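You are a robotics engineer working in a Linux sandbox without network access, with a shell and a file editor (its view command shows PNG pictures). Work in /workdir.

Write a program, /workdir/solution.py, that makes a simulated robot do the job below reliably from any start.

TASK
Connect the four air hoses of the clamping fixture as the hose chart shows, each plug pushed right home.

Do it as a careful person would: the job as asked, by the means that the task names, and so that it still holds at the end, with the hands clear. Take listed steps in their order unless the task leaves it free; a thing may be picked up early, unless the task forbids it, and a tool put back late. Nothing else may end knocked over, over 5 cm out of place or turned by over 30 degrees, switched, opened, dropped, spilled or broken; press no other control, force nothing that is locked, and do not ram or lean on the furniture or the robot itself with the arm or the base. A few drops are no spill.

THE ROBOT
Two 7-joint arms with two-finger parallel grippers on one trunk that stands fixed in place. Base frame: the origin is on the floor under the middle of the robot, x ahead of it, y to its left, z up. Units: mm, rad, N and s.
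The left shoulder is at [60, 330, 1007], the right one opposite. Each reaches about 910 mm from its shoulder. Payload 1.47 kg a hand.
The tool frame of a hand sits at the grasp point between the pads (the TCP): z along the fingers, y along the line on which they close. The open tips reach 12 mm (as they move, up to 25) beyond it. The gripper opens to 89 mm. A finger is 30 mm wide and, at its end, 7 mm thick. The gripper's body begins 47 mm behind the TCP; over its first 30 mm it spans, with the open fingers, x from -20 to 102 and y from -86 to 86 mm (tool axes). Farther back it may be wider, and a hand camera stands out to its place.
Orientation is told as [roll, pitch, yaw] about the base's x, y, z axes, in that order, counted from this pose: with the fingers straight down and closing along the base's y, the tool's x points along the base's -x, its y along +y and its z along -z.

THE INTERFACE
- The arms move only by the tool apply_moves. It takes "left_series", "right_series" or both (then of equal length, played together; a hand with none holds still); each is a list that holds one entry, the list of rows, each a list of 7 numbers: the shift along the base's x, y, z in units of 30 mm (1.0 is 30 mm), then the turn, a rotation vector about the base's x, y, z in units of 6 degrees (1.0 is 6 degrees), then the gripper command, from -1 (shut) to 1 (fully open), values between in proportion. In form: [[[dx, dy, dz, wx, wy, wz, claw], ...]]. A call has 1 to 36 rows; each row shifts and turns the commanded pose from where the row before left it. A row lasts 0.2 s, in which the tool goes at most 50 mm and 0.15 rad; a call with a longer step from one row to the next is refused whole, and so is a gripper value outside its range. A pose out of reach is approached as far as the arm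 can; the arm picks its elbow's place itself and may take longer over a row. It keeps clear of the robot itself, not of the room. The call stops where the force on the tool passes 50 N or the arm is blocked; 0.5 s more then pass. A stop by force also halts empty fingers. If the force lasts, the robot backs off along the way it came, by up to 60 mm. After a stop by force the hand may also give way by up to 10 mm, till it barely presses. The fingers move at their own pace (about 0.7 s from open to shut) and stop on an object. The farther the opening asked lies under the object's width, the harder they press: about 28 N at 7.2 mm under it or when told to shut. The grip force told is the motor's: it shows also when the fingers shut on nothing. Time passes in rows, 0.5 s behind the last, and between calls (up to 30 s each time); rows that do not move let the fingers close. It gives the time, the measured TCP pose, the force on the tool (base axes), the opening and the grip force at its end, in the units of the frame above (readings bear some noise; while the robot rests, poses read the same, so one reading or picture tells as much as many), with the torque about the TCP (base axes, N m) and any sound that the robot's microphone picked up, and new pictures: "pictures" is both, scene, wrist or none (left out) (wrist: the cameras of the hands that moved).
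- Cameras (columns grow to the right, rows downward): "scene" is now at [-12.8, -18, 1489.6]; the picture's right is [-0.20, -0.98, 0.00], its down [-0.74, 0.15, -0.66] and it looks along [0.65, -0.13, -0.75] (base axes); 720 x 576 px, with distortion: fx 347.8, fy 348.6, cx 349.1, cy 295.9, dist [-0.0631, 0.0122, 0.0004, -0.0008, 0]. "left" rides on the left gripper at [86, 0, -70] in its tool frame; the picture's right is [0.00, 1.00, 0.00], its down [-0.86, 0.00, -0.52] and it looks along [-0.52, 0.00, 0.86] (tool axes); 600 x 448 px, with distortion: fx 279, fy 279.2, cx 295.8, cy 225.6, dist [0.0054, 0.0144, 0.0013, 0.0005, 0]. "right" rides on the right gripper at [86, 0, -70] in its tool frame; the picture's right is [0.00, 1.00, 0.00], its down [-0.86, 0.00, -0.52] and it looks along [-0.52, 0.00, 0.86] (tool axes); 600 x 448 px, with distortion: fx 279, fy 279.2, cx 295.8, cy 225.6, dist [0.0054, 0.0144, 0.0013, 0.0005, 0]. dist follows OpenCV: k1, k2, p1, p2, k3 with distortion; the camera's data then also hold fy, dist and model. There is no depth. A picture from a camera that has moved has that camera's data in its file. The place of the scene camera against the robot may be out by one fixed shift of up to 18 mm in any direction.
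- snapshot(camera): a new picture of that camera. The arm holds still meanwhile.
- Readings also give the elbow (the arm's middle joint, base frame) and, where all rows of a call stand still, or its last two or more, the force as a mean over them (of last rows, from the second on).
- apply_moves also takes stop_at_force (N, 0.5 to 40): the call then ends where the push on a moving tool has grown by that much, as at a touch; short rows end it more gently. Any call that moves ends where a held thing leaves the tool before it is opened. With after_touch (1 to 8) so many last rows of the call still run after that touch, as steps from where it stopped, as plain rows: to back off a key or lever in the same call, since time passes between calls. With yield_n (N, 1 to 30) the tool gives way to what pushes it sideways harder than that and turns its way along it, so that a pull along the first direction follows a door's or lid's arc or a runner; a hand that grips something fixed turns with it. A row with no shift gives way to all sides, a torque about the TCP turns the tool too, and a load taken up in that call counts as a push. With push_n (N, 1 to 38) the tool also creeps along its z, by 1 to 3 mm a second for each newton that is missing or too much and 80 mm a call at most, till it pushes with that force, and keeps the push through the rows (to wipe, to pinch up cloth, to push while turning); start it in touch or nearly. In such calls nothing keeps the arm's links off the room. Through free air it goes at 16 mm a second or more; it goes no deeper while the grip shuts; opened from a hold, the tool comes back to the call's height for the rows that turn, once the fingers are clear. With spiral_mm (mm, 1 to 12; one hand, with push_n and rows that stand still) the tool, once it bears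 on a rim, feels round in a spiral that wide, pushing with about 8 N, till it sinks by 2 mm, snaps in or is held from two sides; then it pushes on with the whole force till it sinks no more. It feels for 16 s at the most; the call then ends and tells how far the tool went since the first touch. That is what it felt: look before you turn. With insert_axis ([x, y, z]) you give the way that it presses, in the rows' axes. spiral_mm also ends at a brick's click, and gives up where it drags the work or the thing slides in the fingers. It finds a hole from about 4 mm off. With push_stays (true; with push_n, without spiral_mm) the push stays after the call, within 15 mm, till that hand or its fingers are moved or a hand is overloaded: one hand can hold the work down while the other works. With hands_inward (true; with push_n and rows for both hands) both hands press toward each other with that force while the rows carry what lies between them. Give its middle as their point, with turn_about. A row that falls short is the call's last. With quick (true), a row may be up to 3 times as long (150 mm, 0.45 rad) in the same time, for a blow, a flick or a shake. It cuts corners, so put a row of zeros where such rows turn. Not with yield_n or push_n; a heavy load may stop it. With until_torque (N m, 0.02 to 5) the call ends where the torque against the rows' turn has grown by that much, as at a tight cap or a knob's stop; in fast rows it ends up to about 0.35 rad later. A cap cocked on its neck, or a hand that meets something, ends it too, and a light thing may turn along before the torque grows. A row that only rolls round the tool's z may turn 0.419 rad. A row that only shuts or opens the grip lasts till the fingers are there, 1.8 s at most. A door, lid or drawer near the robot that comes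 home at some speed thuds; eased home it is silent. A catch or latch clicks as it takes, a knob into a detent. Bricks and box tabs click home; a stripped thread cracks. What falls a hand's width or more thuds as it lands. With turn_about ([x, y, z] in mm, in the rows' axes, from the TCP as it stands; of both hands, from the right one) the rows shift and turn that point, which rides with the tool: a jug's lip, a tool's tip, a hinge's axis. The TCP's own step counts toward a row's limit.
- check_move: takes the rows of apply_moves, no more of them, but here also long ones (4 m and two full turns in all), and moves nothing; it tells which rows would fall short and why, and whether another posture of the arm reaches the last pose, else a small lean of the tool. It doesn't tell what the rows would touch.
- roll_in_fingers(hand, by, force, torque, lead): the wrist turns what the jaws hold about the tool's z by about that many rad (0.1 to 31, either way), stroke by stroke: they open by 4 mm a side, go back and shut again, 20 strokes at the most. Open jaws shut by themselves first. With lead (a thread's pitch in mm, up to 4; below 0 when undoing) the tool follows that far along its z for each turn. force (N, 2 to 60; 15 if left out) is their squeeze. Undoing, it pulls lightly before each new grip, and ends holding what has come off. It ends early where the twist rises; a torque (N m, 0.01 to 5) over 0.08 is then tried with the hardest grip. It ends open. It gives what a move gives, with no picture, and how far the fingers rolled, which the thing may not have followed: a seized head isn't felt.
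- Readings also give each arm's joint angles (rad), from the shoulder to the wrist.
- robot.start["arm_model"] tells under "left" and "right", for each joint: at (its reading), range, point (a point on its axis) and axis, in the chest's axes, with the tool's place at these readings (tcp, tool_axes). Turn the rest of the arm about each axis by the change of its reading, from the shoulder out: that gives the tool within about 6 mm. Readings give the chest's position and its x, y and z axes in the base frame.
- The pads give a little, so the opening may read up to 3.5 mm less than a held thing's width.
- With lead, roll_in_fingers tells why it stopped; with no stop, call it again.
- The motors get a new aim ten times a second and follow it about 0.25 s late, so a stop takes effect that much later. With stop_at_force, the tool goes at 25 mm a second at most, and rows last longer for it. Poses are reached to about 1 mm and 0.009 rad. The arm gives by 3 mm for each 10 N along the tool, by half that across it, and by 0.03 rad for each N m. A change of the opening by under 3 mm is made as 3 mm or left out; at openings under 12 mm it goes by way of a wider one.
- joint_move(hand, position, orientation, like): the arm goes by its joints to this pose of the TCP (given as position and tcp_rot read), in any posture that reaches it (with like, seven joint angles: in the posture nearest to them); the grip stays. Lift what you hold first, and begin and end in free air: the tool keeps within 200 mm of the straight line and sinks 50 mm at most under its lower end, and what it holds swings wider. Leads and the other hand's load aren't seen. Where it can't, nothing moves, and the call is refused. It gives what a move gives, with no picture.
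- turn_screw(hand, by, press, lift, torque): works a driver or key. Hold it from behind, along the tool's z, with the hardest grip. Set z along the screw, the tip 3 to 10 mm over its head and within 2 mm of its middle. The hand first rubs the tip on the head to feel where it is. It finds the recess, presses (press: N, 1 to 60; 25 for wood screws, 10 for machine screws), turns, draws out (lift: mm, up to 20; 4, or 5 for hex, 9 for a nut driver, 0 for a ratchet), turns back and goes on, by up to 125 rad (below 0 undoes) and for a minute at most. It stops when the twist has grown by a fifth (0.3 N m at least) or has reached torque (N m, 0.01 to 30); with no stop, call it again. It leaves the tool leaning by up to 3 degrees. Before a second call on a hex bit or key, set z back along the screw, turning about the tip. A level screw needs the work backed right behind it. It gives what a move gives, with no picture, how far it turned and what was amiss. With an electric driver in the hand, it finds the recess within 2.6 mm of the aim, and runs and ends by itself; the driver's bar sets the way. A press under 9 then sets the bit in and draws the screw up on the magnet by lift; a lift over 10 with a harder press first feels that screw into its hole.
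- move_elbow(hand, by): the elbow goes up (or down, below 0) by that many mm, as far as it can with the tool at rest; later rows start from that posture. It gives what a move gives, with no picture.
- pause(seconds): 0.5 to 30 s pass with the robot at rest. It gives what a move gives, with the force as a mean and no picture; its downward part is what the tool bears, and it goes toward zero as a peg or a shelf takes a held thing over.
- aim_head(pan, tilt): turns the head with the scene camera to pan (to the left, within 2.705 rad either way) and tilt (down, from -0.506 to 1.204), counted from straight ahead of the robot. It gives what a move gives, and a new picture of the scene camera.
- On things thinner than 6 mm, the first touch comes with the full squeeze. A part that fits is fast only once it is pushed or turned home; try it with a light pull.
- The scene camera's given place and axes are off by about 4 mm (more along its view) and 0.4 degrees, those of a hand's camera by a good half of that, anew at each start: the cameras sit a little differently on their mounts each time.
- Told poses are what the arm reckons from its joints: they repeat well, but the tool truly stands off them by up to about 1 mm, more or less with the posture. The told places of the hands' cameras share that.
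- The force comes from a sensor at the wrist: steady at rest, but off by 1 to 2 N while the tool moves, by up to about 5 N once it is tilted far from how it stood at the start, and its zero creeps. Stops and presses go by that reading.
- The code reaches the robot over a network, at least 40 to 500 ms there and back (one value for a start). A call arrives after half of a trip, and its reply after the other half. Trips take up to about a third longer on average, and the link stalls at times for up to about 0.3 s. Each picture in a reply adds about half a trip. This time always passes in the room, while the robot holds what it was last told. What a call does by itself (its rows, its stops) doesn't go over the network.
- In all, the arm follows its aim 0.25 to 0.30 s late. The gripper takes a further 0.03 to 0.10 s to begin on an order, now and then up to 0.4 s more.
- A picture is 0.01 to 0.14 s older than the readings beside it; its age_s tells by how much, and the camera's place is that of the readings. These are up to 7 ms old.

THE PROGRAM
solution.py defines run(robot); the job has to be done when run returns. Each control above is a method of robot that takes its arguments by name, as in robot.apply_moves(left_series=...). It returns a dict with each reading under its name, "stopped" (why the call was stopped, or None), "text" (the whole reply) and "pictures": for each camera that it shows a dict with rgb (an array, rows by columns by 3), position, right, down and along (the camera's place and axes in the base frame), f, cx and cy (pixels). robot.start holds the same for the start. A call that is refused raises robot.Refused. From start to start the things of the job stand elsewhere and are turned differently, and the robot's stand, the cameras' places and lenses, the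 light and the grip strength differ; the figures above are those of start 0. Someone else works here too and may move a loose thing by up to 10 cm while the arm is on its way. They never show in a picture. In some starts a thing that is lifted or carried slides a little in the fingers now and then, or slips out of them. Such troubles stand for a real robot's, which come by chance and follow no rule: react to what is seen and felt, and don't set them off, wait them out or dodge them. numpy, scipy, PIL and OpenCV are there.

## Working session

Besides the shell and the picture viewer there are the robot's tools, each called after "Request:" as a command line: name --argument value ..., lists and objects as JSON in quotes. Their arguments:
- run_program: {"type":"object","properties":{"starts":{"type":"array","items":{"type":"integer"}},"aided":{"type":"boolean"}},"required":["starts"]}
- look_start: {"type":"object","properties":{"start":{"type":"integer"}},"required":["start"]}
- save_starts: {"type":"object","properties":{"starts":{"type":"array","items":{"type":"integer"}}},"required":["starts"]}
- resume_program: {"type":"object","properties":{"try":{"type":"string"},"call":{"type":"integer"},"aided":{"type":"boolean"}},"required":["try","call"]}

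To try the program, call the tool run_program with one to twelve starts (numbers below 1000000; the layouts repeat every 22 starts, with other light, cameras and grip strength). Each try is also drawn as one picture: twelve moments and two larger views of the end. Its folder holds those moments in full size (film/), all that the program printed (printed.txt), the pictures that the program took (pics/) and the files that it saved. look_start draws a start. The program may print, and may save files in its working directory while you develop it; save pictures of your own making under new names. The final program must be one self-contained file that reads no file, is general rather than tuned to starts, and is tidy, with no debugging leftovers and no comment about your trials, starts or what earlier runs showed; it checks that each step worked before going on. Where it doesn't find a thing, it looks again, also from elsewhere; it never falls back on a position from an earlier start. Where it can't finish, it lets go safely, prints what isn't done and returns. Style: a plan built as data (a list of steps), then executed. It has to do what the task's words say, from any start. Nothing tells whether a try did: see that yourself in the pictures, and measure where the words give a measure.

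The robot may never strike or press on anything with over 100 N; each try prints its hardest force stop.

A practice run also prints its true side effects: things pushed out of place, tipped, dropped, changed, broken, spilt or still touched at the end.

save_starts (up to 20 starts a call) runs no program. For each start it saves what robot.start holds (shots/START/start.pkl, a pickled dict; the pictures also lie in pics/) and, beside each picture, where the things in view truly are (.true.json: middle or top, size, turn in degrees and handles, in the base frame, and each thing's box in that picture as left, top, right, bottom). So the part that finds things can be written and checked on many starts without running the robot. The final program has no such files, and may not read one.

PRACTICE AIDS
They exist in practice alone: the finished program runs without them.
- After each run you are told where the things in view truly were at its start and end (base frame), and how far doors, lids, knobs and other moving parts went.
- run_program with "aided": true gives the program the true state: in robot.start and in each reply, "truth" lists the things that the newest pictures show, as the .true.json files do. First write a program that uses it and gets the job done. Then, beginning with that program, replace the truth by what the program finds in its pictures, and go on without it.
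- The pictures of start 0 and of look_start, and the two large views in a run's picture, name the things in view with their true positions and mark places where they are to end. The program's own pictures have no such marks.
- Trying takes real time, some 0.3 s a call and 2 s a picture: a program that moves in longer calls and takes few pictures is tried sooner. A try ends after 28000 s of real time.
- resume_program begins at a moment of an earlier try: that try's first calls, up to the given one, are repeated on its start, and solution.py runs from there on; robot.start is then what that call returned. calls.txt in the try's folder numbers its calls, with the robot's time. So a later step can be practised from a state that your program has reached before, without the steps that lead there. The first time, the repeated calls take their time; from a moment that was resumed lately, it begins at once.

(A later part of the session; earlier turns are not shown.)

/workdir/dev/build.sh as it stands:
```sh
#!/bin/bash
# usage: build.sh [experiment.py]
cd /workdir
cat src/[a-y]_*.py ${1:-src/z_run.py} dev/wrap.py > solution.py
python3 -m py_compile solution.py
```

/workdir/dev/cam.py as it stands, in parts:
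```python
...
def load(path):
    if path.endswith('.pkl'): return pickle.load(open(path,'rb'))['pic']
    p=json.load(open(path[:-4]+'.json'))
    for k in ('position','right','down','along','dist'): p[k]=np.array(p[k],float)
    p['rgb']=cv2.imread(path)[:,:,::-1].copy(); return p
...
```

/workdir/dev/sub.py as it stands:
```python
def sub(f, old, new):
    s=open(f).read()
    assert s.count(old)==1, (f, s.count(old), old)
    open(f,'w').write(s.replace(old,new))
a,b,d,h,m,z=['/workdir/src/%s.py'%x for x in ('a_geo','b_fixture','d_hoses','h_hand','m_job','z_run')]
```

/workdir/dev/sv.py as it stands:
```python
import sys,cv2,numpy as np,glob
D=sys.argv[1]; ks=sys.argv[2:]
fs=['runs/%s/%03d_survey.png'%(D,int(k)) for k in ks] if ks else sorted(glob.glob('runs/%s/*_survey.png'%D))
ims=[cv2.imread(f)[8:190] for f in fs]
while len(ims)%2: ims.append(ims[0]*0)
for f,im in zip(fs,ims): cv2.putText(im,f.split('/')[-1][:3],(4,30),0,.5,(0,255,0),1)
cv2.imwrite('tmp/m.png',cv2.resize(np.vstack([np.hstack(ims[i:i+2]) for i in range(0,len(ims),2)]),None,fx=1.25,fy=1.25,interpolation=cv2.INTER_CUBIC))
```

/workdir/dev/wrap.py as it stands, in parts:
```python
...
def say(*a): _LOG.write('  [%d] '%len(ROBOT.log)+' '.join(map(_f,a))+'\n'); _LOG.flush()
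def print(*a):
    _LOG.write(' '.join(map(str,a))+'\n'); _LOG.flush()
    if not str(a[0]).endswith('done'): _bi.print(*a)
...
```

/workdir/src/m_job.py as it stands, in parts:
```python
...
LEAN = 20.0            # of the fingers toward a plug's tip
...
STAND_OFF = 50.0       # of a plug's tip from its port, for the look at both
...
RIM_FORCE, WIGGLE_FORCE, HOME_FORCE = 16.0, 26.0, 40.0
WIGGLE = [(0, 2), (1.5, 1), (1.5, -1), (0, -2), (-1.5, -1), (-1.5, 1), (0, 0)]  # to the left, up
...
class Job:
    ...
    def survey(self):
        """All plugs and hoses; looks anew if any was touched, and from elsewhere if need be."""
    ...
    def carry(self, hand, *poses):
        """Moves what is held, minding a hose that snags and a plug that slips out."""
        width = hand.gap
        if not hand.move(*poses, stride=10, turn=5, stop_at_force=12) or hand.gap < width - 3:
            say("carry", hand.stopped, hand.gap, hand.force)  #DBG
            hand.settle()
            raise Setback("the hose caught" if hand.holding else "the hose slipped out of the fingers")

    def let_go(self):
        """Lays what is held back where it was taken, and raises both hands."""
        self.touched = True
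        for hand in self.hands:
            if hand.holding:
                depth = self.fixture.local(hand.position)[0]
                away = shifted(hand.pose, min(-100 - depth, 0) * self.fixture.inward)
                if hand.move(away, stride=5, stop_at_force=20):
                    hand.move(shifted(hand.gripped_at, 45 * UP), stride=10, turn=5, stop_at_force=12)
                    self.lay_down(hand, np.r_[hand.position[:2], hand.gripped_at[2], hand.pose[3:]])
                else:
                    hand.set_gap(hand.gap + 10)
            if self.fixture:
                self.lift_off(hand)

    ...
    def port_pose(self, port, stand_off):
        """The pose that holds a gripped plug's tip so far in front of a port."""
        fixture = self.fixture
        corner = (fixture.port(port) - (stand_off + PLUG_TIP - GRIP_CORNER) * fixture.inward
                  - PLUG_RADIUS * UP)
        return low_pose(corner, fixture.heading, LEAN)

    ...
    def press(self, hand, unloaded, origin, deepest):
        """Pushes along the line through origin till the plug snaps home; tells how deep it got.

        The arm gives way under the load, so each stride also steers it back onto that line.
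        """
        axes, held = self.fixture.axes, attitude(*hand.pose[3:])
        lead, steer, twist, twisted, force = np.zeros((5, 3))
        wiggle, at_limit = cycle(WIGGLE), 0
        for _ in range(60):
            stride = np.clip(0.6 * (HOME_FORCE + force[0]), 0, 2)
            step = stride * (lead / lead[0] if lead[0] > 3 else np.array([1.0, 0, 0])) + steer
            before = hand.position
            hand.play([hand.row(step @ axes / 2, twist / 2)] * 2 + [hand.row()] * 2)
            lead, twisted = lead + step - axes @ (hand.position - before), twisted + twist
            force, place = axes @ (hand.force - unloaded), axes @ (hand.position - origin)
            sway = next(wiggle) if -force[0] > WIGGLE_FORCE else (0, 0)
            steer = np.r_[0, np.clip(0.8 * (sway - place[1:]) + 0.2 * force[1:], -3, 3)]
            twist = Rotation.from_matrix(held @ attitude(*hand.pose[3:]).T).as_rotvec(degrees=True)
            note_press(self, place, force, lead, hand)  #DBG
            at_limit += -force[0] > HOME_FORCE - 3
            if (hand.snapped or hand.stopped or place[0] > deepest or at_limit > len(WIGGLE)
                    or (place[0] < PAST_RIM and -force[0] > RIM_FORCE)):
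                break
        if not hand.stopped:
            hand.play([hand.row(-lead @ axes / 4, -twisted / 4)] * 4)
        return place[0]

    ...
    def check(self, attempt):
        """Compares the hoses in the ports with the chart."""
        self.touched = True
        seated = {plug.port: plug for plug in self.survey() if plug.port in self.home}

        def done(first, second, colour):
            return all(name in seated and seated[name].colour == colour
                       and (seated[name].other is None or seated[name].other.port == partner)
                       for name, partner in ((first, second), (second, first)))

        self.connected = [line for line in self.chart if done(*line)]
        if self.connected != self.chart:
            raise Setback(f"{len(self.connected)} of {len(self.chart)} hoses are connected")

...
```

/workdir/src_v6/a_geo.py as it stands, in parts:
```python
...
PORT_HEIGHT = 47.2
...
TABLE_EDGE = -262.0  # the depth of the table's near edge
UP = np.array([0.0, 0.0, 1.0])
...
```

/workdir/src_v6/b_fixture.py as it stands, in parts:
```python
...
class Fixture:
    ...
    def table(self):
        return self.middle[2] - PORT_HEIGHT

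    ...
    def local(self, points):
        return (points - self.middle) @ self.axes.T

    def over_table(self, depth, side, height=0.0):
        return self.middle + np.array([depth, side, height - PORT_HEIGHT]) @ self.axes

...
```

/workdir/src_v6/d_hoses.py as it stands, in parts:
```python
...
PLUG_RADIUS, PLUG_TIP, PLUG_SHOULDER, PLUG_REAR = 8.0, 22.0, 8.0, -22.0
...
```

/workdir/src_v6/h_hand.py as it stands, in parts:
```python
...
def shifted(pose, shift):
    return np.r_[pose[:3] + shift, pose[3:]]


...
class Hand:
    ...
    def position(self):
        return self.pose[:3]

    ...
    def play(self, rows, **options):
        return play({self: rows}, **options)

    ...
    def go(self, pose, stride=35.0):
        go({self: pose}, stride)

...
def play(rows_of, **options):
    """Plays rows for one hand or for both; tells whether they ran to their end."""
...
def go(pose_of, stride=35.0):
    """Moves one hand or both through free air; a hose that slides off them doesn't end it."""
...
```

```bash
cd /workdir; cat > dev/x_carry.py <<'EOF'

def run(robot):
    job=Job(robot); job.fixture=Fixture(np.array([682.4,30.9,739.09+PORT_HEIGHT]),0.4)
    hand,other=job.hands; hand.claw=-1.0; hand.gripped_at=hand.pose
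    other.go(np.r_[job.fixture.over_table(-300,-330,330),40,LEAN+10,0])
    ready = job.port_pose('2', STAND_OFF)
    ready[2] = hand.position[2] + PORT_HEIGHT - PLUG_RADIUS
    rows=hand.rows([shifted(hand.pose, 65 * UP), shifted(ready, 26 * UP), ready],10,5)
    _bi.print(len(rows), hand.pose, ready)
    robot.snapshot(camera='right')
    for i in range(0,len(rows),4):
        hand.play(rows[i:i+4],stop_at_force=12)
        _bi.print(i,hand.pose,hand.force)
        robot.snapshot(camera='right')
    robot.pause(seconds=3); robot.snapshot(camera='right')
EOF
dev/build.sh dev/x_carry.py; python3 - <<'EOF'
import pickle
L=pickle.load(open('/workdir/runs/033_start79/log.pkl','rb'))
for k in (38,39,40):
    n,kw,r=L[k-1]; print(k,n,{a:b for a,b in kw.items() if 'series' not in a},[ (a,len(b[0])) for a,b in kw.items() if 'series' in a],r['left_position'],r['left_tcp_rot'],r['t'],r.get('heard'))
EOF
```

```text
38 apply_moves {} [('left_series', 1)] [608.2, -46.9, 769.4] [-0.002, 0.351, 1.988] 87.7 None
39 apply_moves {} [('left_series', 2)] [608.2, -46.9, 769.5] [0.007, 0.348, 1.99] 89.0 None
40 apply_moves {'stop_at_force': 12} [('left_series', 24)] [591.4, 52.2, 807.7] [-0.005, 0.349, -3.138] 97.4 thud, thud, thud
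```

Request:
resume_program --try "runs/033_start79" --call 39

```text
start 79: the program ran to its end; ended at 109 s after 16 calls; force stops 0; side effects: airfx plug a is still touched; picture: runs/034_start79/film.png
truly, at the start (base frame, mm): blue air hose middle [625.0, 230.0, 743.0]; blue hose plug middle [593.0, 447.0, 748.0], turned 8.0 degrees; blue hose plug middle [656.0, 12.0, 748.0], turned 7.0 degrees; yellow air hose middle [604.0, 144.0, 745.0]; yellow hose plug middle [594.0, 364.0, 748.0], turned 2.0 degrees; yellow hose plug middle [622.0, -75.0, 748.0], turned -160.0 degrees; blue air hose middle [508.0, -41.0, 743.0]; blue hose plug middle [553.0, 174.0, 748.0], turned 168.0 degrees; blue hose plug middle [463.0, -257.0, 748.0], turned -12.0 degrees; yellow air hose middle [606.0, -40.0, 744.0]; yellow hose plug middle [646.0, 176.0, 748.0], turned 176.0 degrees; yellow hose plug middle [579.0, -258.0, 748.0], turned -7.0 degrees
truly, at the end (base frame, mm): blue air hose middle [588.0, 229.0, 743.0]; blue hose plug middle [594.0, 446.0, 748.0], turned -174.0 degrees; blue hose plug middle [601.0, 14.0, 748.0], turned -166.0 degrees; yellow air hose middle [530.0, 168.0, 759.0]; yellow hose plug middle [589.0, 361.0, 748.0], turned -21.0 degrees; yellow hose plug middle [612.0, 52.0, 787.0], turned -80.0 degrees; blue air hose middle [487.0, -33.0, 745.0]; blue hose plug middle [491.0, 188.0, 748.0], turned 0.0 degrees; blue hose plug middle [459.0, -252.0, 748.0], turned 168.0 degrees; yellow air hose middle [581.0, -39.0, 744.0]; yellow hose plug middle [581.0, 180.0, 748.0], turned 179.0 degrees; yellow hose plug middle [579.0, -259.0, 748.0], turned -7.0 degrees; hose chart middle [946.0, 141.0, 873.0], turned -85.0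 degrees
24 [608.  -46.9 769.6 -66.1  19.9  -0.4] [590.7  52.3 808.8   0.4  20.    0. ]
0 [607.9 -46.9 806.5 -66.2  19.9  -0.5] [ 0.6 -0.5  0.5]
4 [606.7 -40.  835.  -61.5  20.   -0.4] [ 0.6 -0.6  0.5]
8 [601.6 -12.7 834.1 -42.5  20.   -0.2] [ 0.5 -1.1  0.2]
12 [597.   17.4 834.4 -23.4  19.8   0.3] [ 0.6 -0.8  0. ]
16 [592.4  45.5 834.4  -4.3  19.8   0.2] [ 0.4 -0.8  0.3]
20 [591.4  52.6 808.1   0.5  19.8   0.2] [ 0.2 -1.   0.2]
```

```bash
cd /workdir; ls runs/034_start79/pics; python3 - <<'EOF'
import cv2,glob,numpy as np
fs=sorted(glob.glob('runs/034_start79/pics/*_right.png'))[-8:]
ims=[cv2.imread(f) for f in fs]
ims=[cv2.resize(i,None,fx=.75,fy=.75) for i in ims]
cv2.imwrite('tmp/m.png',np.vstack([np.hstack(ims[:4]),np.hstack(ims[4:8])]))
EOF
```

```text
054_right.json
054_right.png
057_right.json
057_right.png
059_right.json
059_right.png
062_right.json
062_right.png
064_right.json
064_right.png
066_right.json
066_right.png
069_right.json
069_right.png
071_right.json
071_right.png
```

View /workdir/tmp/m.png

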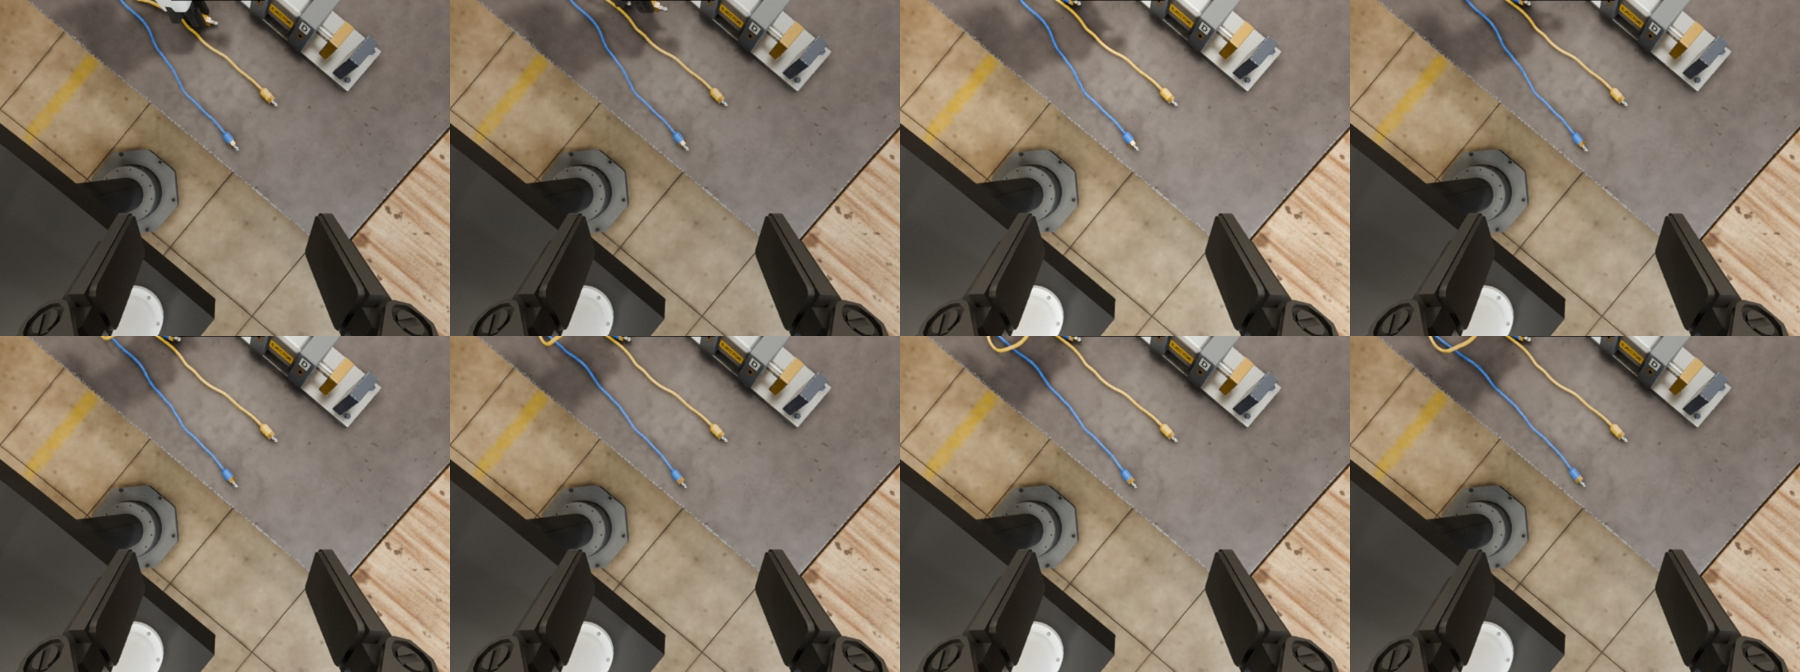

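```bash
cd /workdir; cat > dev/x_carry.py <<'EOF'

def run(robot):
    job=Job(robot); job.fixture=Fixture(np.array([682.4,30.9,739.09+PORT_HEIGHT]),0.4)
    hand,other=job.hands; hand.claw=-1.0; hand.gripped_at=hand.pose
    ready = job.port_pose('2', STAND_OFF)
    ready[2] = hand.position[2] + PORT_HEIGHT - PLUG_RADIUS
    H=150
    job.carry(hand, shifted(hand.pose, H * UP), shifted(ready, (H-39) * UP), ready)
    robot.pause(seconds=3); robot.snapshot(camera='scene')
EOF
dev/build.sh dev/x_carry.py
```

```text
(no output)
```

Request:
resume_program --try "runs/033_start79" --call 39

```text
start 79: the program ran to its end; ended at 109 s after 4 calls; force stops 0; side effects: airfx plug a is still touched; picture: runs/035_start79/film.png
truly, at the start (base frame, mm): blue air hose middle [625.0, 230.0, 743.0]; blue hose plug middle [593.0, 447.0, 748.0], turned 8.0 degrees; blue hose plug middle [656.0, 12.0, 748.0], turned 7.0 degrees; yellow air hose middle [604.0, 144.0, 745.0]; yellow hose plug middle [594.0, 364.0, 748.0], turned 2.0 degrees; yellow hose plug middle [622.0, -75.0, 748.0], turned -160.0 degrees; blue air hose middle [508.0, -41.0, 743.0]; blue hose plug middle [553.0, 174.0, 748.0], turned 168.0 degrees; blue hose plug middle [463.0, -257.0, 748.0], turned -12.0 degrees; yellow air hose middle [606.0, -40.0, 744.0]; yellow hose plug middle [646.0, 176.0, 748.0], turned 176.0 degrees; yellow hose plug middle [579.0, -258.0, 748.0], turned -7.0 degrees
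truly, at the end (base frame, mm): blue air hose middle [588.0, 229.0, 743.0]; blue hose plug middle [594.0, 446.0, 748.0], turned -174.0 degrees; blue hose plug middle [601.0, 14.0, 748.0], turned 15.0 degrees; yellow air hose middle [511.0, 159.0, 756.0]; yellow hose plug middle [589.0, 331.0, 748.0], turned -44.0 degrees; yellow hose plug middle [612.0, 52.0, 787.0], turned -80.0 degrees; blue air hose middle [508.0, -41.0, 743.0]; blue hose plug middle [553.0, 174.0, 748.0], turned 168.0 degrees; blue hose plug middle [463.0, -257.0, 748.0], turned -12.0 degrees; yellow air hose middle [581.0, -39.0, 744.0]; yellow hose plug middle [581.0, 181.0, 748.0], turned 180.0 degrees; yellow hose plug middle [579.0, -259.0, 748.0], turned -7.0 degrees; hose chart middle [946.0, 141.0, 873.0], turned -85.0 degrees
```

```bash
cd /workdir; for s in 74 70 80; do echo "== $s"; grep -n "survey b\|haul\|relay\|rake\|: the\|into port" runs/033_start$s/dbg.txt | cut -c1-175 | awk '/haul /{print; c++; if(c==1) exit; next} {print}' | tail -9; done; for s in 69 70 74 75 77 80 82 83 84 85 87; do echo $s $(grep -c relay runs/033_start$s/dbg.txt) $(grep -c "rake" runs/033_start$s/dbg.txt) $(grep -c "haul " runs/033_start$s/dbg.txt) $(tail -1 runs/033_start$s/calls.txt); done
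```

```text
== 74
183:  [319] relay right [-7, 0] True
187:blue plug into port C: the plug had to be laid free first
188:  [336] survey b 1:97-B:98 c10 | b 3:96-(-154,-332,-73):98 c7 | y 2:86-(-253,314,98):64 c49 | y 4:91-(-78,-407,-65):93 c15
206:blue plug into port C: done
207:  [369] survey b B:98-1:96 c10 | b C:98-3:96 c7 | y 2:87-(-253,314,99):64 c49 | y 4:91-(-78,-407,-65):92 c16
227:yellow plug into port D: done
228:  [404] survey b 1:96-B:98 c10 | b 3:96-C:98 c7 | y 4:91-D:89 c19 | y 2:87-? c-1
229:  [407] survey b B:98-1:95 c12 | b 3:94-C:98 c10 | y (-254,313,100):68-2:84 c49 | y 4:89-D:88 c22
231:  [415] haul left [-251.7  302.4  -44.2] -83.89 15.70
== 70
116:blue plug into port 1: done
117:  [188] survey b 3:95-(-211,-353,-87):97 c11 | b (-45,357,45):98-1:97 c5 | y 4:86-(-75,-389,-65):90 c24 | y 2:88-(-194,157,87):92 c21
140:blue plug into port B: done
141:  [222] survey b 3:95-(-211,-353,-88):97 c12 | b B:98-1:97 c7 | y 2:87-(-108,-78,-134):70 c53 | y (-76,-388,-68):92-4:87 c21
161:blue plug into port C: done
162:  [257] survey b C:98-3:95 c12 | b 1:96-B:98 c7 | y 2:87-(-108,-77,-135):74 c51 | y (-76,-388,-68):92-4:86 c23
183:yellow plug into port D: done
184:  [293] survey b 3:95-C:98 c12 | b B:98-1:96 c7 | y 2:88-(-125,-71,-159):66 c57 | y D:88-4:87 c28
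186:  [301] haul left [-241.6  -77.9  -44.2] -13.81 4.10
== 80
154:  [282] relay left [-7, 180] True
158:blue plug into port B: the plug had to be laid free first
159:  [299] survey b 1:96-(-164,319,95):98 c9 | b (-257,-177,-92):97-3:94 c8 | y 2:89-(-125,371,76):92 c22 | y 4:92-(-120,-429,-88):93 c14
161:  [301] relay left [-7, 180] True
165:blue plug into port B: the plug had to be laid free first
166:  [318] survey b (-150,62,140):65-3:94 c50 | b (-176,341,97):98-1:97 c10 | y (-128,366,76):93-2:88 c21 | y (-120,-429,-89):93-4:92 c14
190:blue plug into port B: done
191:  [357] survey b (-158,18,-179):71-3:94 c46 | b 1:96-B:98 c10 | y (-146,326,66):95-2:88 c16 | y (-120,-429,-88):92-4:92 c14
193:  [365] haul right [-241.7   43.4  -44.2] 4.67 4.00
69 2 1 0 347 839.6 s apply_moves
70 2 1 1 380 896.4 s apply_moves
74 6 1 1 462 1088.7 s apply_moves
75 3 1 0 360 751.4 s apply_moves
77 2 0 0 329 774.2 s apply_moves
80 7 1 1 481 1120.6 s apply_moves
82 3 1 0 371 727.4 s apply_moves
83 3 1 0 374 715.8 s apply_moves
84 3 2 0 414 928.1 s apply_moves
85 2 1 0 358 829.8 s apply_moves
87 4 1 0 412 969.3 s apply_moves
```

```bash
cd /workdir; python3 dev/sv.py 033_start70 $(ls runs/033_start70/*_survey.png | sed 's/.*\///; s/_.*//' | head -12); cp tmp/m.png tmp/m70.png; python3 dev/sv.py 033_start80 $(ls runs/033_start80/*_survey.png | sed 's/.*\///; s/_.*//' | head -14); cp tmp/m.png tmp/m80.png; grep "survey b\|: the\|into port" runs/033_start70/dbg.txt | cut -c1-175 | tail -12
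```

```text
yellow plug into port 2: done
blue plug into port 1: done
yellow plug into port 4: done
blue plug into port 3: done
blue plug into port B: done
blue plug into port C: done
yellow plug into port D: done
yellow plug into port A: done
  [376] survey b 3:94-C:98 c12 | b B:94-1:97 c11 | y 4:84-A:75 c40 | y 2:87-D:87 c27
  [379] survey b C:98-3:94 c12 | b B:94-1:96 c12 | y 4:84-A:74 c40 | y 2:88-D:88 c26
Not done: the yellow hose from 2 to A.
Not done: the yellow hose from 4 to D.
```

View /workdir/tmp/m70.png

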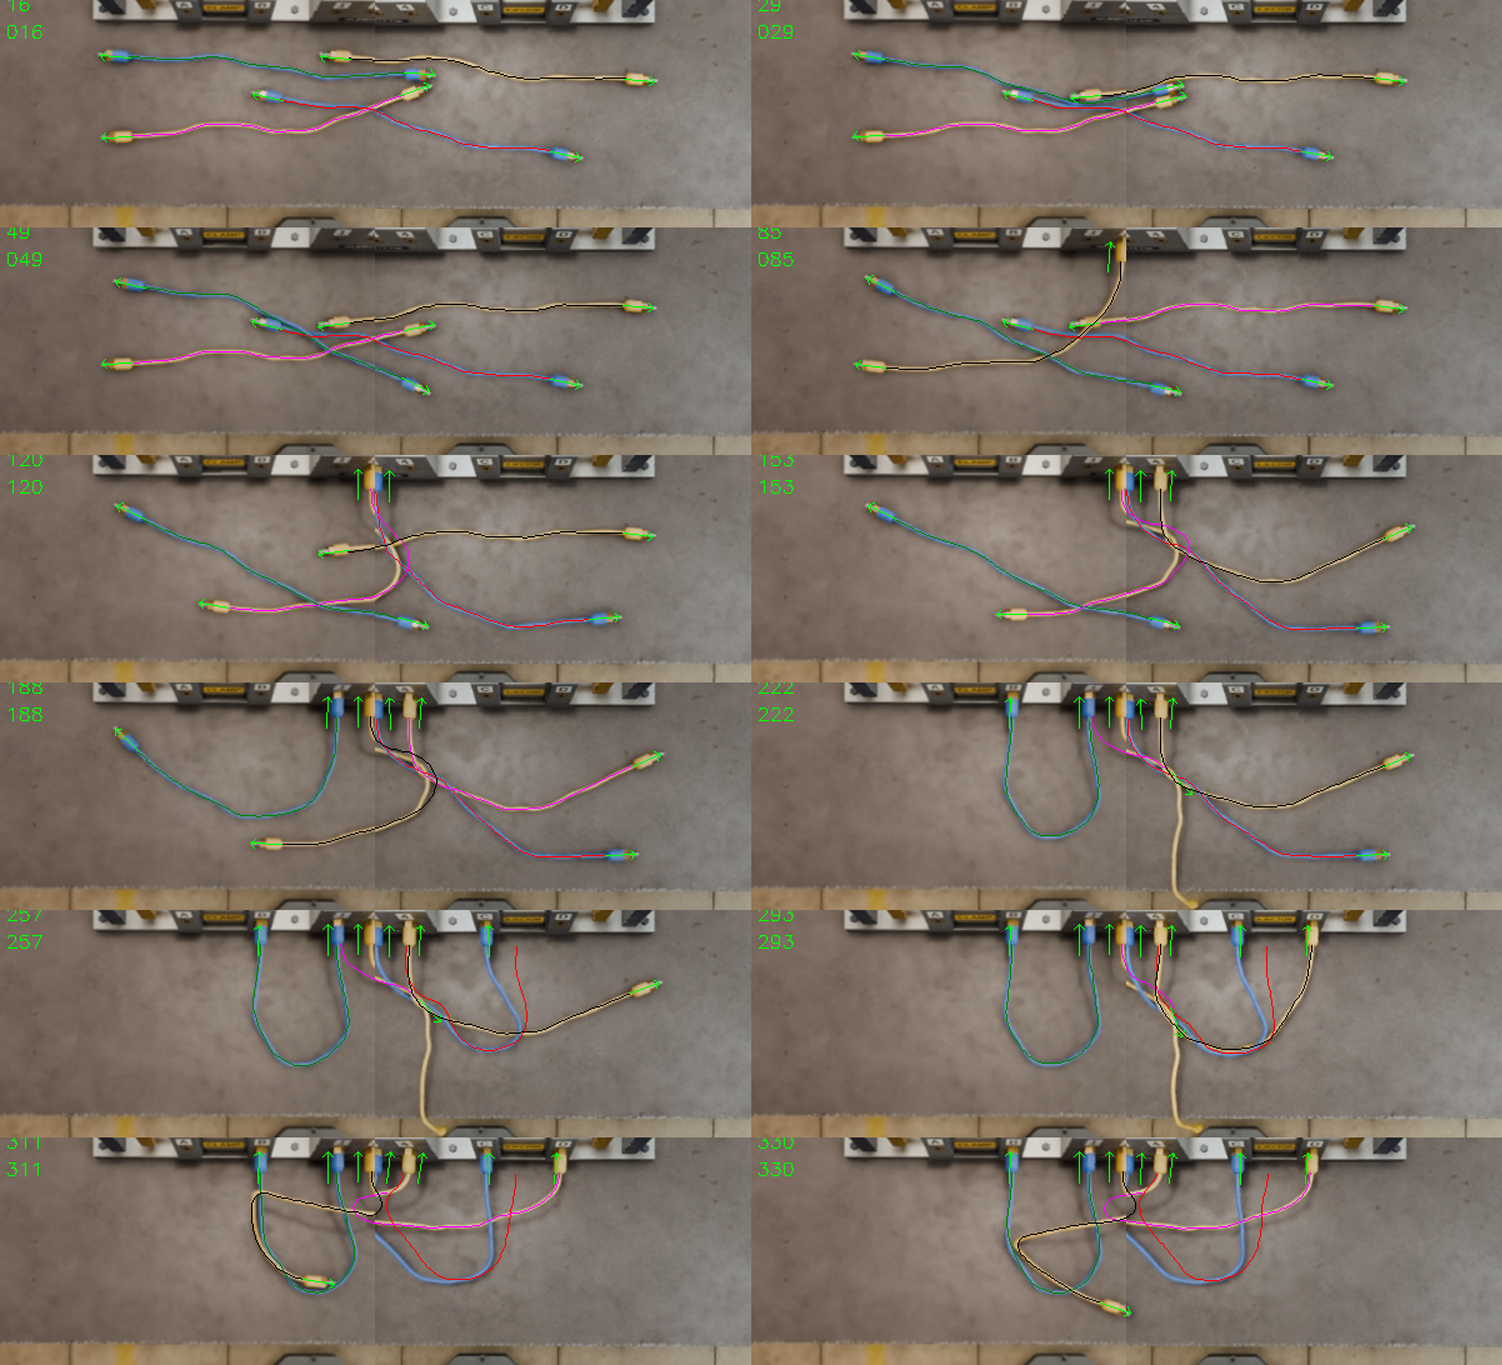

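View /workdir/tmp/m80.png

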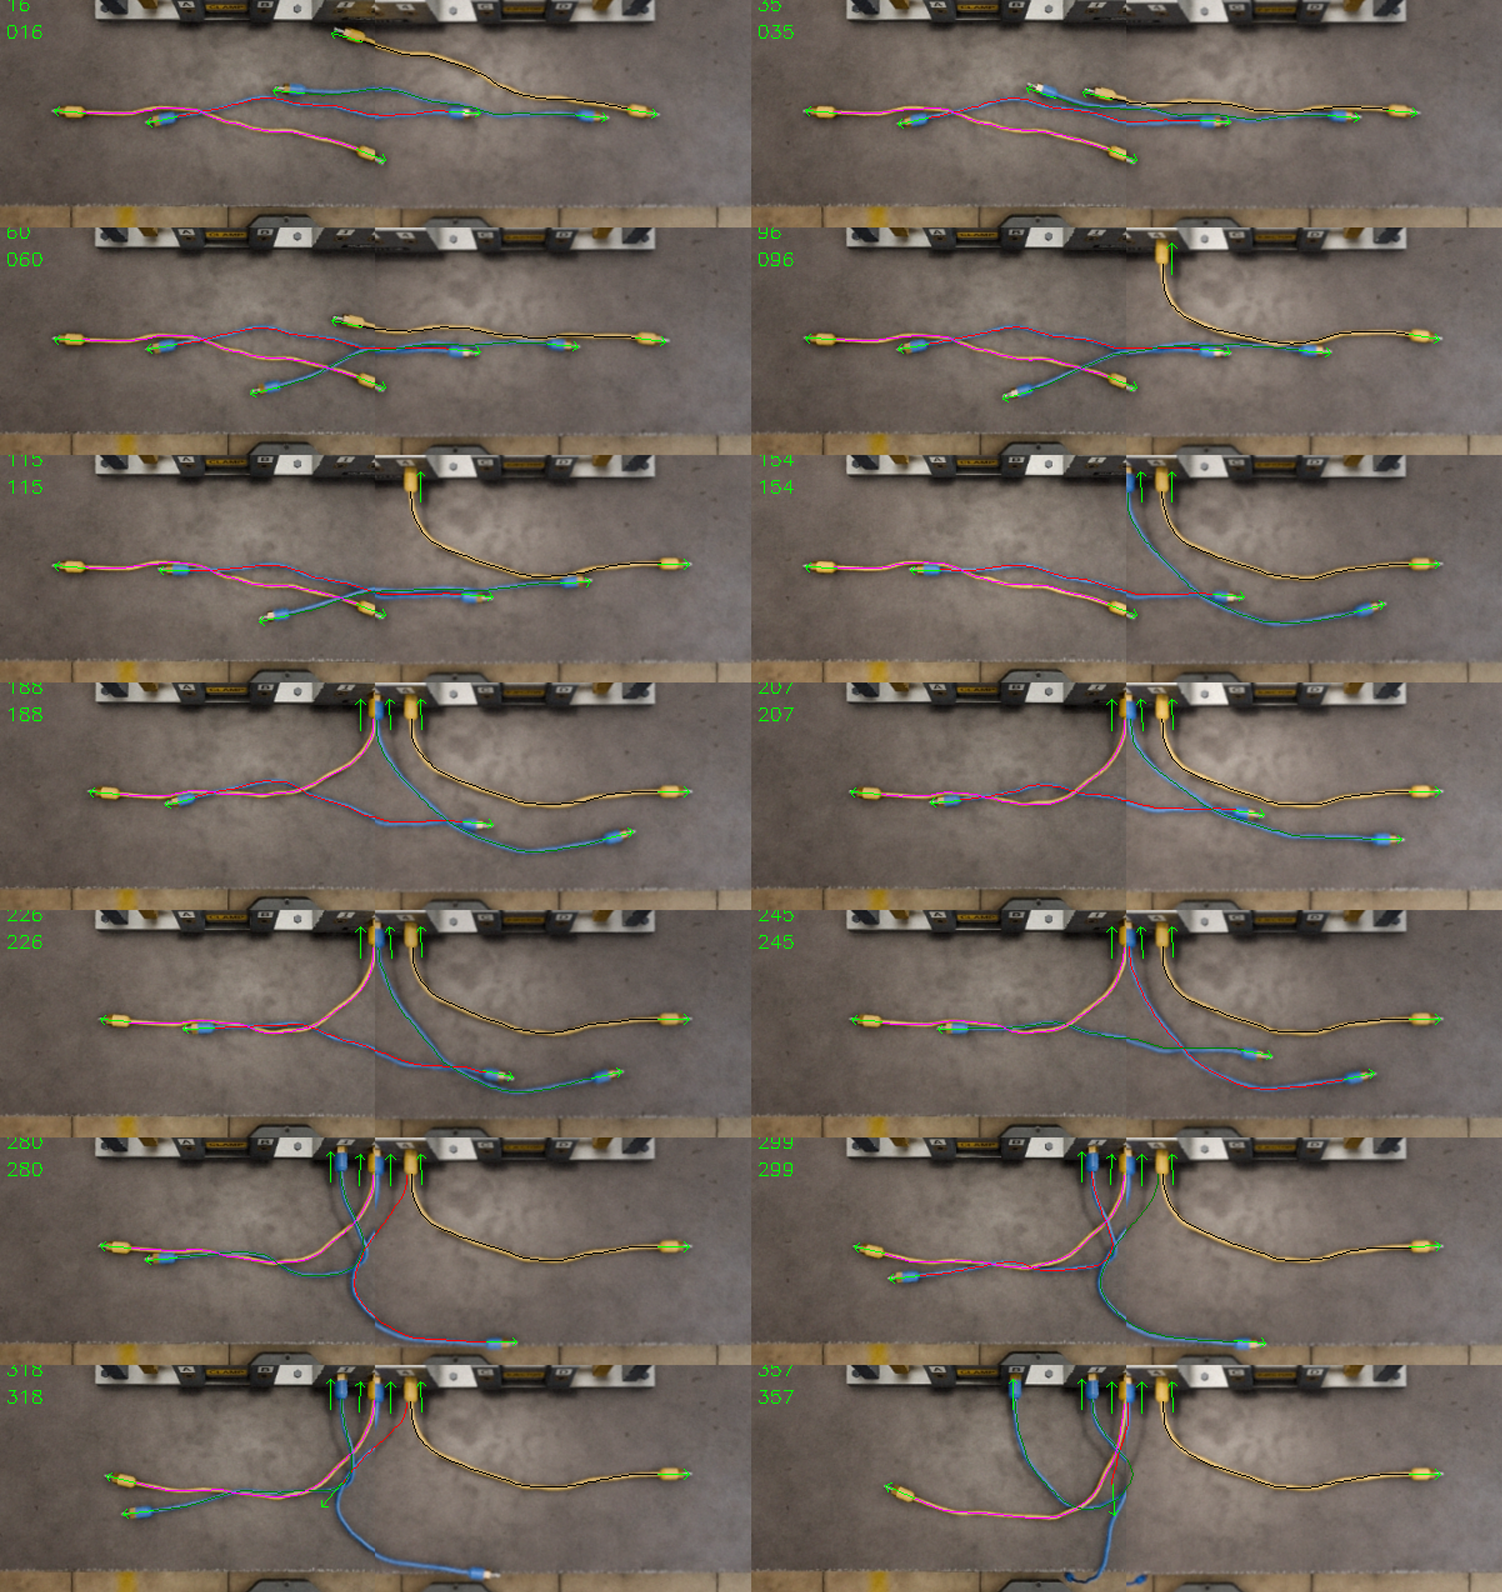

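```bash
cd /workdir; for d in runs/030_* runs/033_* runs/029_*; do s=${d##*start}; echo "$((s%22)) $s $(grep -m1 'survey b' $d/dbg.txt | sed 's/.*survey //; s/:[0-9]*//g; s/ c[0-9]*//g')"; done | sort -n | awk '!seen[$1]++'
```

```text
0 44 b (-76,-151,-88)-(-88,287,90) | b (-195,-410,-91)-(-186,27,88) | y (-92,153,80)-(-168,-278,-100) | y (-144,411,88)-(-149,-26,-90)
1 23 b (-140,-149,-83)-(-187,285,93) | b (-182,-39,100)-(-115,-471,-80) | y (-138,-2,-87)-(-170,436,93) | y (-87,-2,91)-(-80,-439,-89)
2 46 b (-137,-302,-92)-(-110,132,86) | b (-35,317,90)-(-28,-122,-87) | y (-35,-406,-79)-(-122,23,103) | y (-218,291,101)-(-202,-141,-103)
3 25 b (-114,-149,-58)-(-116,262,92) | b (-164,-275,-91)-(-197,156,105) | y (-84,382,82)-(-98,-55,-84) | y (-99,-300,-97)-(-39,133,82)
4 48 b (-187,-276,-100)-(-103,154,79) | b (-72,-66,-90)-(-51,370,86) | y (-166,367,92)-(-97,-60,-68) | y (-47,55,85)-(-80,-382,-94)
5 49 b (-33,283,83)-(-79,-152,-94) | b (-179,102,78)-(-212,-335,-90) | y (-159,-379,-97)-(-100,56,82) | y (-183,332,83)-(-231,-104,-96)
6 28 b (-50,-37,-91)-(-36,400,87) | b (-228,-29,102)-(-119,-453,-75) | y (-229,257,90)-(-229,-181,-90) | y (-181,146,102)-(-82,-280,-76)
7 51 b (-84,416,103)-(-66,-18,-92) | b (-58,-411,-73)-(-179,10,105) | y (-35,-125,-103)-(-113,282,124) | y (-223,71,104)-(-115,-355,-75)
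8 74 b (-127,-293,-92)-(-178,139,103) | b (-37,-19,-81)-(-103,413,98) | y (-109,12,98)-(-48,-423,-83) | y (-229,280,97)-(-175,-152,-82)
9 75 b (-172,-262,-106)-(-95,169,84) | b (-34,-62,-79)-(-105,372,99) | y (-118,-362,-84)-(-196,69,92) | y (-153,429,89)-(-160,-11,-90)
10 32 b (-76,-168,-72)-(-211,248,108) | b (-194,146,99)-(-137,-287,-82) | y (-121,297,100)-(-19,-129,-72) | y (-45,108,92)-(-28,-330,-89)
11 77 b (-71,-56,-87)-(-84,381,90) | b (-185,124,88)-(-191,-315,-91) | y (-65,-423,-82)-(-125,13,97) | y (-153,-173,-94)-(-121,261,85)
12 56 b (-198,-279,-89)-(-231,149,106) | b (1,-137,-66)-(-43,300,90) | y (-218,259,101)-(-158,-176,-82) | y (-34,26,87)-(-72,-412,-95)
13 57 b (-25,-17,-82)-(-88,416,98) | b (-130,140,78)-(-220,-287,-101) | y (-60,-102,-81)-(-88,333,93) | y (-104,-290,-97)-(-36,143,77)
14 58 b (-129,-128,-92)-(-138,308,100) | b (-96,124,85)-(-133,-310,-95) | y (-126,439,87)-(-189,7,-111) | y (-127,-382,-100)-(-18,40,73)
15 59 b (-49,-15,-92)-(-20,421,85) | b (-232,85,95)-(-195,-351,-85) | y (-131,-109,-76)-(-233,315,104) | y (-225,165,102)-(-126,-252,-76)
16 82 b (-55,-122,-86)-(-77,314,92) | b (-129,-294,-92)-(-104,142,86) | y (-27,49,90)-(-29,-389,-90) | y (-183,355,83)-(-231,-80,-96)
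17 83 b (-132,-31,83)-(-180,-466,-96) | b (-74,382,89)-(-72,-56,-89) | y (-28,-434,-88)-(-43,4,91) | y (-173,-158,-85)-(-204,276,94)
18 84 b (-215,-297,-91)-(-208,139,88) | b (-102,-86,-108)-(-83,348,94) | y (-184,294,96)-(-135,-140,-83) | y (-58,-378,-92)-(-41,58,88)
19 85 b (-111,439,101)-(-58,4,-87) | b (-84,-43,81)-(-107,-480,-89) | y (-61,-264,-94)-(-25,172,85) | y (-149,-118,-105)-(-96,318,84)
20 64 b (-30,309,90)-(-24,-130,-88) | b (-161,-417,-83)-(-209,17,96) | y (-148,-68,-81)-(-214,366,98) | y (-212,101,101)-(-122,-327,-77)
21 65 b (-180,-335,-85)-(-185,100,89) | b (-170,-181,-86)-(-179,253,96) | y (-139,103,88)-(-148,-335,-90) | y (-59,-84,-79)-(-142,347,100)
```

```bash
cd /workdir; grep -B22 "blue plug into port 1: done" runs/033_start87/dbg.txt | cut -c1-150; grep -h "short" runs/033_*/dbg.txt | awk '{print $3}' | sort -n | tr '\n' ' '; echo; grep -h "short" runs/030_*/dbg.txt | sed 's/(array(\[//' | awk '{printf "%s/%s ", $3, $6}'; ls runs/033_start87; cat runs/033_start87/printed.txt | tail -5
```

```text
  [170] hover [-111.  -187.2] -56.00 m 0.96 vs survey [2.3 1.2 0. ] room 10.93
  [174] touch 6.51
  [176] pinch 16.00
blue plug into port 1: the plug had to be laid free first
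  [185] survey b (-197,98,103):91-(-193,-333,-96):96 c11 | b (-83,-179,-60):96-(-184,236,89):96 c6 | y (-141,-353,-86):93-4:90 c22 | y 2:88-(-164,372,
  [189] hover [ -81.2 -181. ] -61.19 m 0.97 vs survey [2.8 1.4 0. ] room 64.82
  [193] touch 0.80
  [195] grip 16.00
  [197] mouth 1 -1.98 0.81 0.91
  [197] held right slide -0.47 side 0.05 m 0.96 gap 16.00
  [201] enter 0 0 5.73 [-0.6  0.2 -0.2] 
  [202]      press [5.5 1.  0.1] [-3.7  0.5 -0. ] [2.2 0.2 0.1]   
  [203]      press [7.7 0.8 0.2] [-5.1  0.4  1.1] [ 2.  -0.3 -0.1]   
  [204]      press [8.8 0.6 0.5] [-6.6  0.7  1.9] [ 2.9 -0.6 -0.3]   
  [205]      press [9.3 0.7 0.4] [-9.6  0.5  2.5] [ 4.4 -1.  -0.3]   
  [206]      press [9.7 1.1 0.2] [-11.8  -0.4   3.5] [ 6.  -2.3  0. ]   
  [207]      press [10.4  0.6  0.4] [-13.5   0.8   2.6] [ 7.3 -3.5  0.3]   
  [208]      press [10.8  0.5  0.3] [-16.5   0.6   3.4] [ 8.9 -4.6  0.7]   
  [209]      press [11.2  0.2  0.3] [-18.1   1.7   2.6] [10.5 -5.6  1.3]   
  [210]      press [13.7  0.6  0.1] [-15.3   3.1   1.2] [10.  -6.9  2.1]  SNAP 
  [215] mouth 1 -1.90 1.01 0.89
  [215] short 1.28 -0.22 0.98 
blue plug into port 1: done
-1.95 -0.92 -0.89 -0.72 -0.52 -0.50 -0.47 -0.47 -0.46 -0.45 -0.44 -0.43 -0.42 -0.41 -0.32 -0.31 -0.31 -0.28 -0.27 -0.27 -0.26 -0.26 -0.26 -0.26 -0.24 -0.24 -0.24 -0.24 -0.24 -0.23 -0.23 -0.22 -0.22 -0.22 -0.21 -0.21 -0.21 -0.20 -0.19 -0.17 -0.16 -0.14 -0.13 -0.09 -0.08 -0.06 -0.06 -0.03 -0.02 -0.01 -0.01 0.01 0.03 0.05 0.06 0.07 0.10 0.10 0.12 0.12 0.12 0.13 0.13 0.16 0.17 0.18 0.18 0.21 0.27 0.41 0.42 0.42 0.43 0.48 0.49 0.50 0.52 0.52 0.55 0.58 0.59 0.62 0.64 0.64 0.67 0.69 0.70 0.75 0.98 1.02 1.28 1.42 1.43 
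-0.24/([675.0, -0.11/([675.0, -0.21/([675.0, 0.03/([675.0, 0.69/([674.0, 0.24/([674.0, -0.27/([674.0, -0.32/([675.0, -0.15/([625.0, -0.14/([625.0, -0.12/([625.0, -0.03/([625.0, -0.29/([625.0, 0.37/([624.0, -0.65/([625.0, -0.09/([625.0, -0.15/([675.0, -1.41/([675.0, -0.03/([675.0, 2.99/([675.0, -0.27/([675.0, -0.31/([675.0, -0.66/([675.0, 0.96/([674.0, -0.73/([675.0, 0.10/([675.0, -0.08/([675.0, -0.16/([675.0, -0.19/([675.0, -0.83/([675.0, -0.06/([674.0, 0.31/([624.0, 0.38/([625.0, -0.05/([625.0, 0.29/([625.0, 0.56/([624.0, -0.30/([625.0, 0.07/([625.0, 0.60/([624.0, -0.05/([625.0, -0.17/([625.0, -0.13/([625.0, 0.05/([625.0, 0.30/([625.0, -0.19/([625.0, -0.45/([625.0, 0.54/([624.0, -0.75/([675.0, 0.28/([674.0, -0.21/([675.0, -0.25/([675.0, -0.21/([675.0, -0.25/([675.0, 0.07/([674.0, -0.64/([675.0, 0.23/([674.0, 1.13/([674.0, -0.22/([675.0, 0.14/([674.0, -0.32/([675.0, -0.21/([674.0, -0.35/([674.0, 0.10/([675.0, 0.57/([675.0, -0.31/([675.0, 0.18/([675.0, -0.28/([675.0, -0.29/([675.0, 0.40/([674.0, 0.39/([674.0, 0.55/([624.0, -0.73/([625.0, -0.32/([625.0, 0.57/([624.0, -0.01/([624.0, -0.25/([625.0, -0.78/([625.0, -0.37/([625.0, 0.16/([674.0, 0.11/([675.0, 0.21/([675.0, -0.15/([675.0, -0.18/([675.0, 0.08/([674.0, 0.03/([675.0, 0.59/([674.0, -0.44/([625.0, 0.12/([625.0, 0.21/([625.0, -0.27/([625.0, -0.24/([625.0, -0.25/([625.0, -0.58/([625.0, -0.10/([625.0, 016_survey.png
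035_survey.png
071_survey.png
096_survey.png
147_survey.png
166_survey.png
185_survey.png
218_survey.png
237_survey.png
273_survey.png
309_survey.png
344_survey.png
377_survey.png
411_survey.png
calls.txt
dbg.txt
film
film.png
fixture.pkl
log.pkl
pics
printed.txt
solution.py
make room for plug 2: the plug had to be drawn from the fixture first
yellow plug into port 4: the plug had to be laid free first
blue plug into port 1: the plug had to be laid free first
blue plug into port 1: the plug had to be laid free first
blue plug into port 3: the plug had to be laid free first
```

```bash
cd /workdir; python3 - <<'EOF'
exec(open('/workdir/dev/sub.py').read())
sub(m,'''    def let_go(self):''','''    def carry_height(self, plug):
        """A plug goes high where its slack hose might else sweep a loose one off the table."""
        depths = [self.fixture.local(p.hose)[:, 0].min() for p in self.plugs
                  if not p.port and not p.other.port and plug not in (p, p.other)]
        return 150 if min(depths, default=0) < TABLE_EDGE + 55 else 65

    def let_go(self):''')
sub(m,'''            ready[2] = hand.position[2] + PORT_HEIGHT - PLUG_RADIUS
            self.carry(hand, shifted(hand.pose, 65 * UP), shifted(ready, 26 * UP), ready)
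''','''            ready[2] = hand.position[2] + PORT_HEIGHT - PLUG_RADIUS
            raised = shifted(hand.pose, self.carry_height(plug) * UP)
            say("height", self.carry_height(plug))  #DBG
            self.carry(hand, raised, np.r_[ready[:2], raised[2], ready[3:]], ready)
''')
sub(m,'''        wiggle, at_limit = cycle(WIGGLE), 0
''','''        wiggle, at_limit, since_snap = cycle(WIGGLE), 0, 0
''')
sub(m,'''            sway = next(wiggle) if -force[0] > WIGGLE_FORCE else (0, 0)
''','''            sway = next(wiggle) if -force[0] > WIGGLE_FORCE and not hand.snapped else (0, 0)
''')
sub(m,'''            if (hand.snapped or hand.stopped or place[0] > deepest or at_limit > len(WIGGLE)
''','''            since_snap += hand.snapped
            if (since_snap > 2 or hand.stopped or place[0] > deepest or at_limit > len(WIGGLE)
''')
sub(m,'''        """Pushes along the line through origin till the plug snaps home; tells how deep it got.
''','''        """Pushes along the line through origin till just past the snap; tells how deep it got.
''')
sub(m,'''        """Compares the hoses in the ports with the chart."""
        self.touched = True
        seated = {plug.port: plug for plug in self.survey() if plug.port in self.home}

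        def done(first, second, colour):
            return all(name in seated and seated[name].colour == colour
                       and (seated[name].other is None or seated[name].other.port == partner)
                       for name, partner in ((first, second), (second, first)))

        self.connected = [line for line in self.chart if done(*line)]
''','''        """Compares the hoses in the ports with the chart."""
        self.touched = True
        seated = {plug.port: plug for plug in self.survey() if plug.port in self.home}
        self.connected = [(*ends, colour) for *ends, colour in self.chart
                          if all(end in seated and seated[end].colour == colour for end in ends)]
        for first, second, _ in self.connected:
            if seated[first].other and seated[first].other.port != second:
                print(f"In doubt: among the others, the hose from {first} can't be followed to {second}.")
''')
EOF
grep -n "def read_chart" -A32 src/b_fixture.py | tail -14; dev/build.sh
```

```text
135:def read_chart(pictures, fixture):
136-    """The hoses that the chart shows, each as its valve port, its cylinder port and its colour."""
137-    depth, _, height = fixture.middle
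138-    guess = CHART_DOTS.sweep(pictures, depth + span(120, 450, 6), height + span(60, 200, 2))
139-    fits = [(picture, *CHART_DOTS.fit(picture, guess)) for picture in pictures]
140-    say("chart", guess, [(pose, seen.sum(), max(chart_lines(picture, pose, lean)[0] for lean in span(0, 40, 5))) for picture, pose, seen in fits])  #DBG
141-    clarity, lines = max((chart_lines(picture, pose, lean) for picture, pose, seen in fits if seen.all()
142-                          for lean in span(0, 40, 5)), default=(0, None))
143-    if clarity < 0.05:
144-        raise Setback("the chart can't be read")
145-    return lines
```

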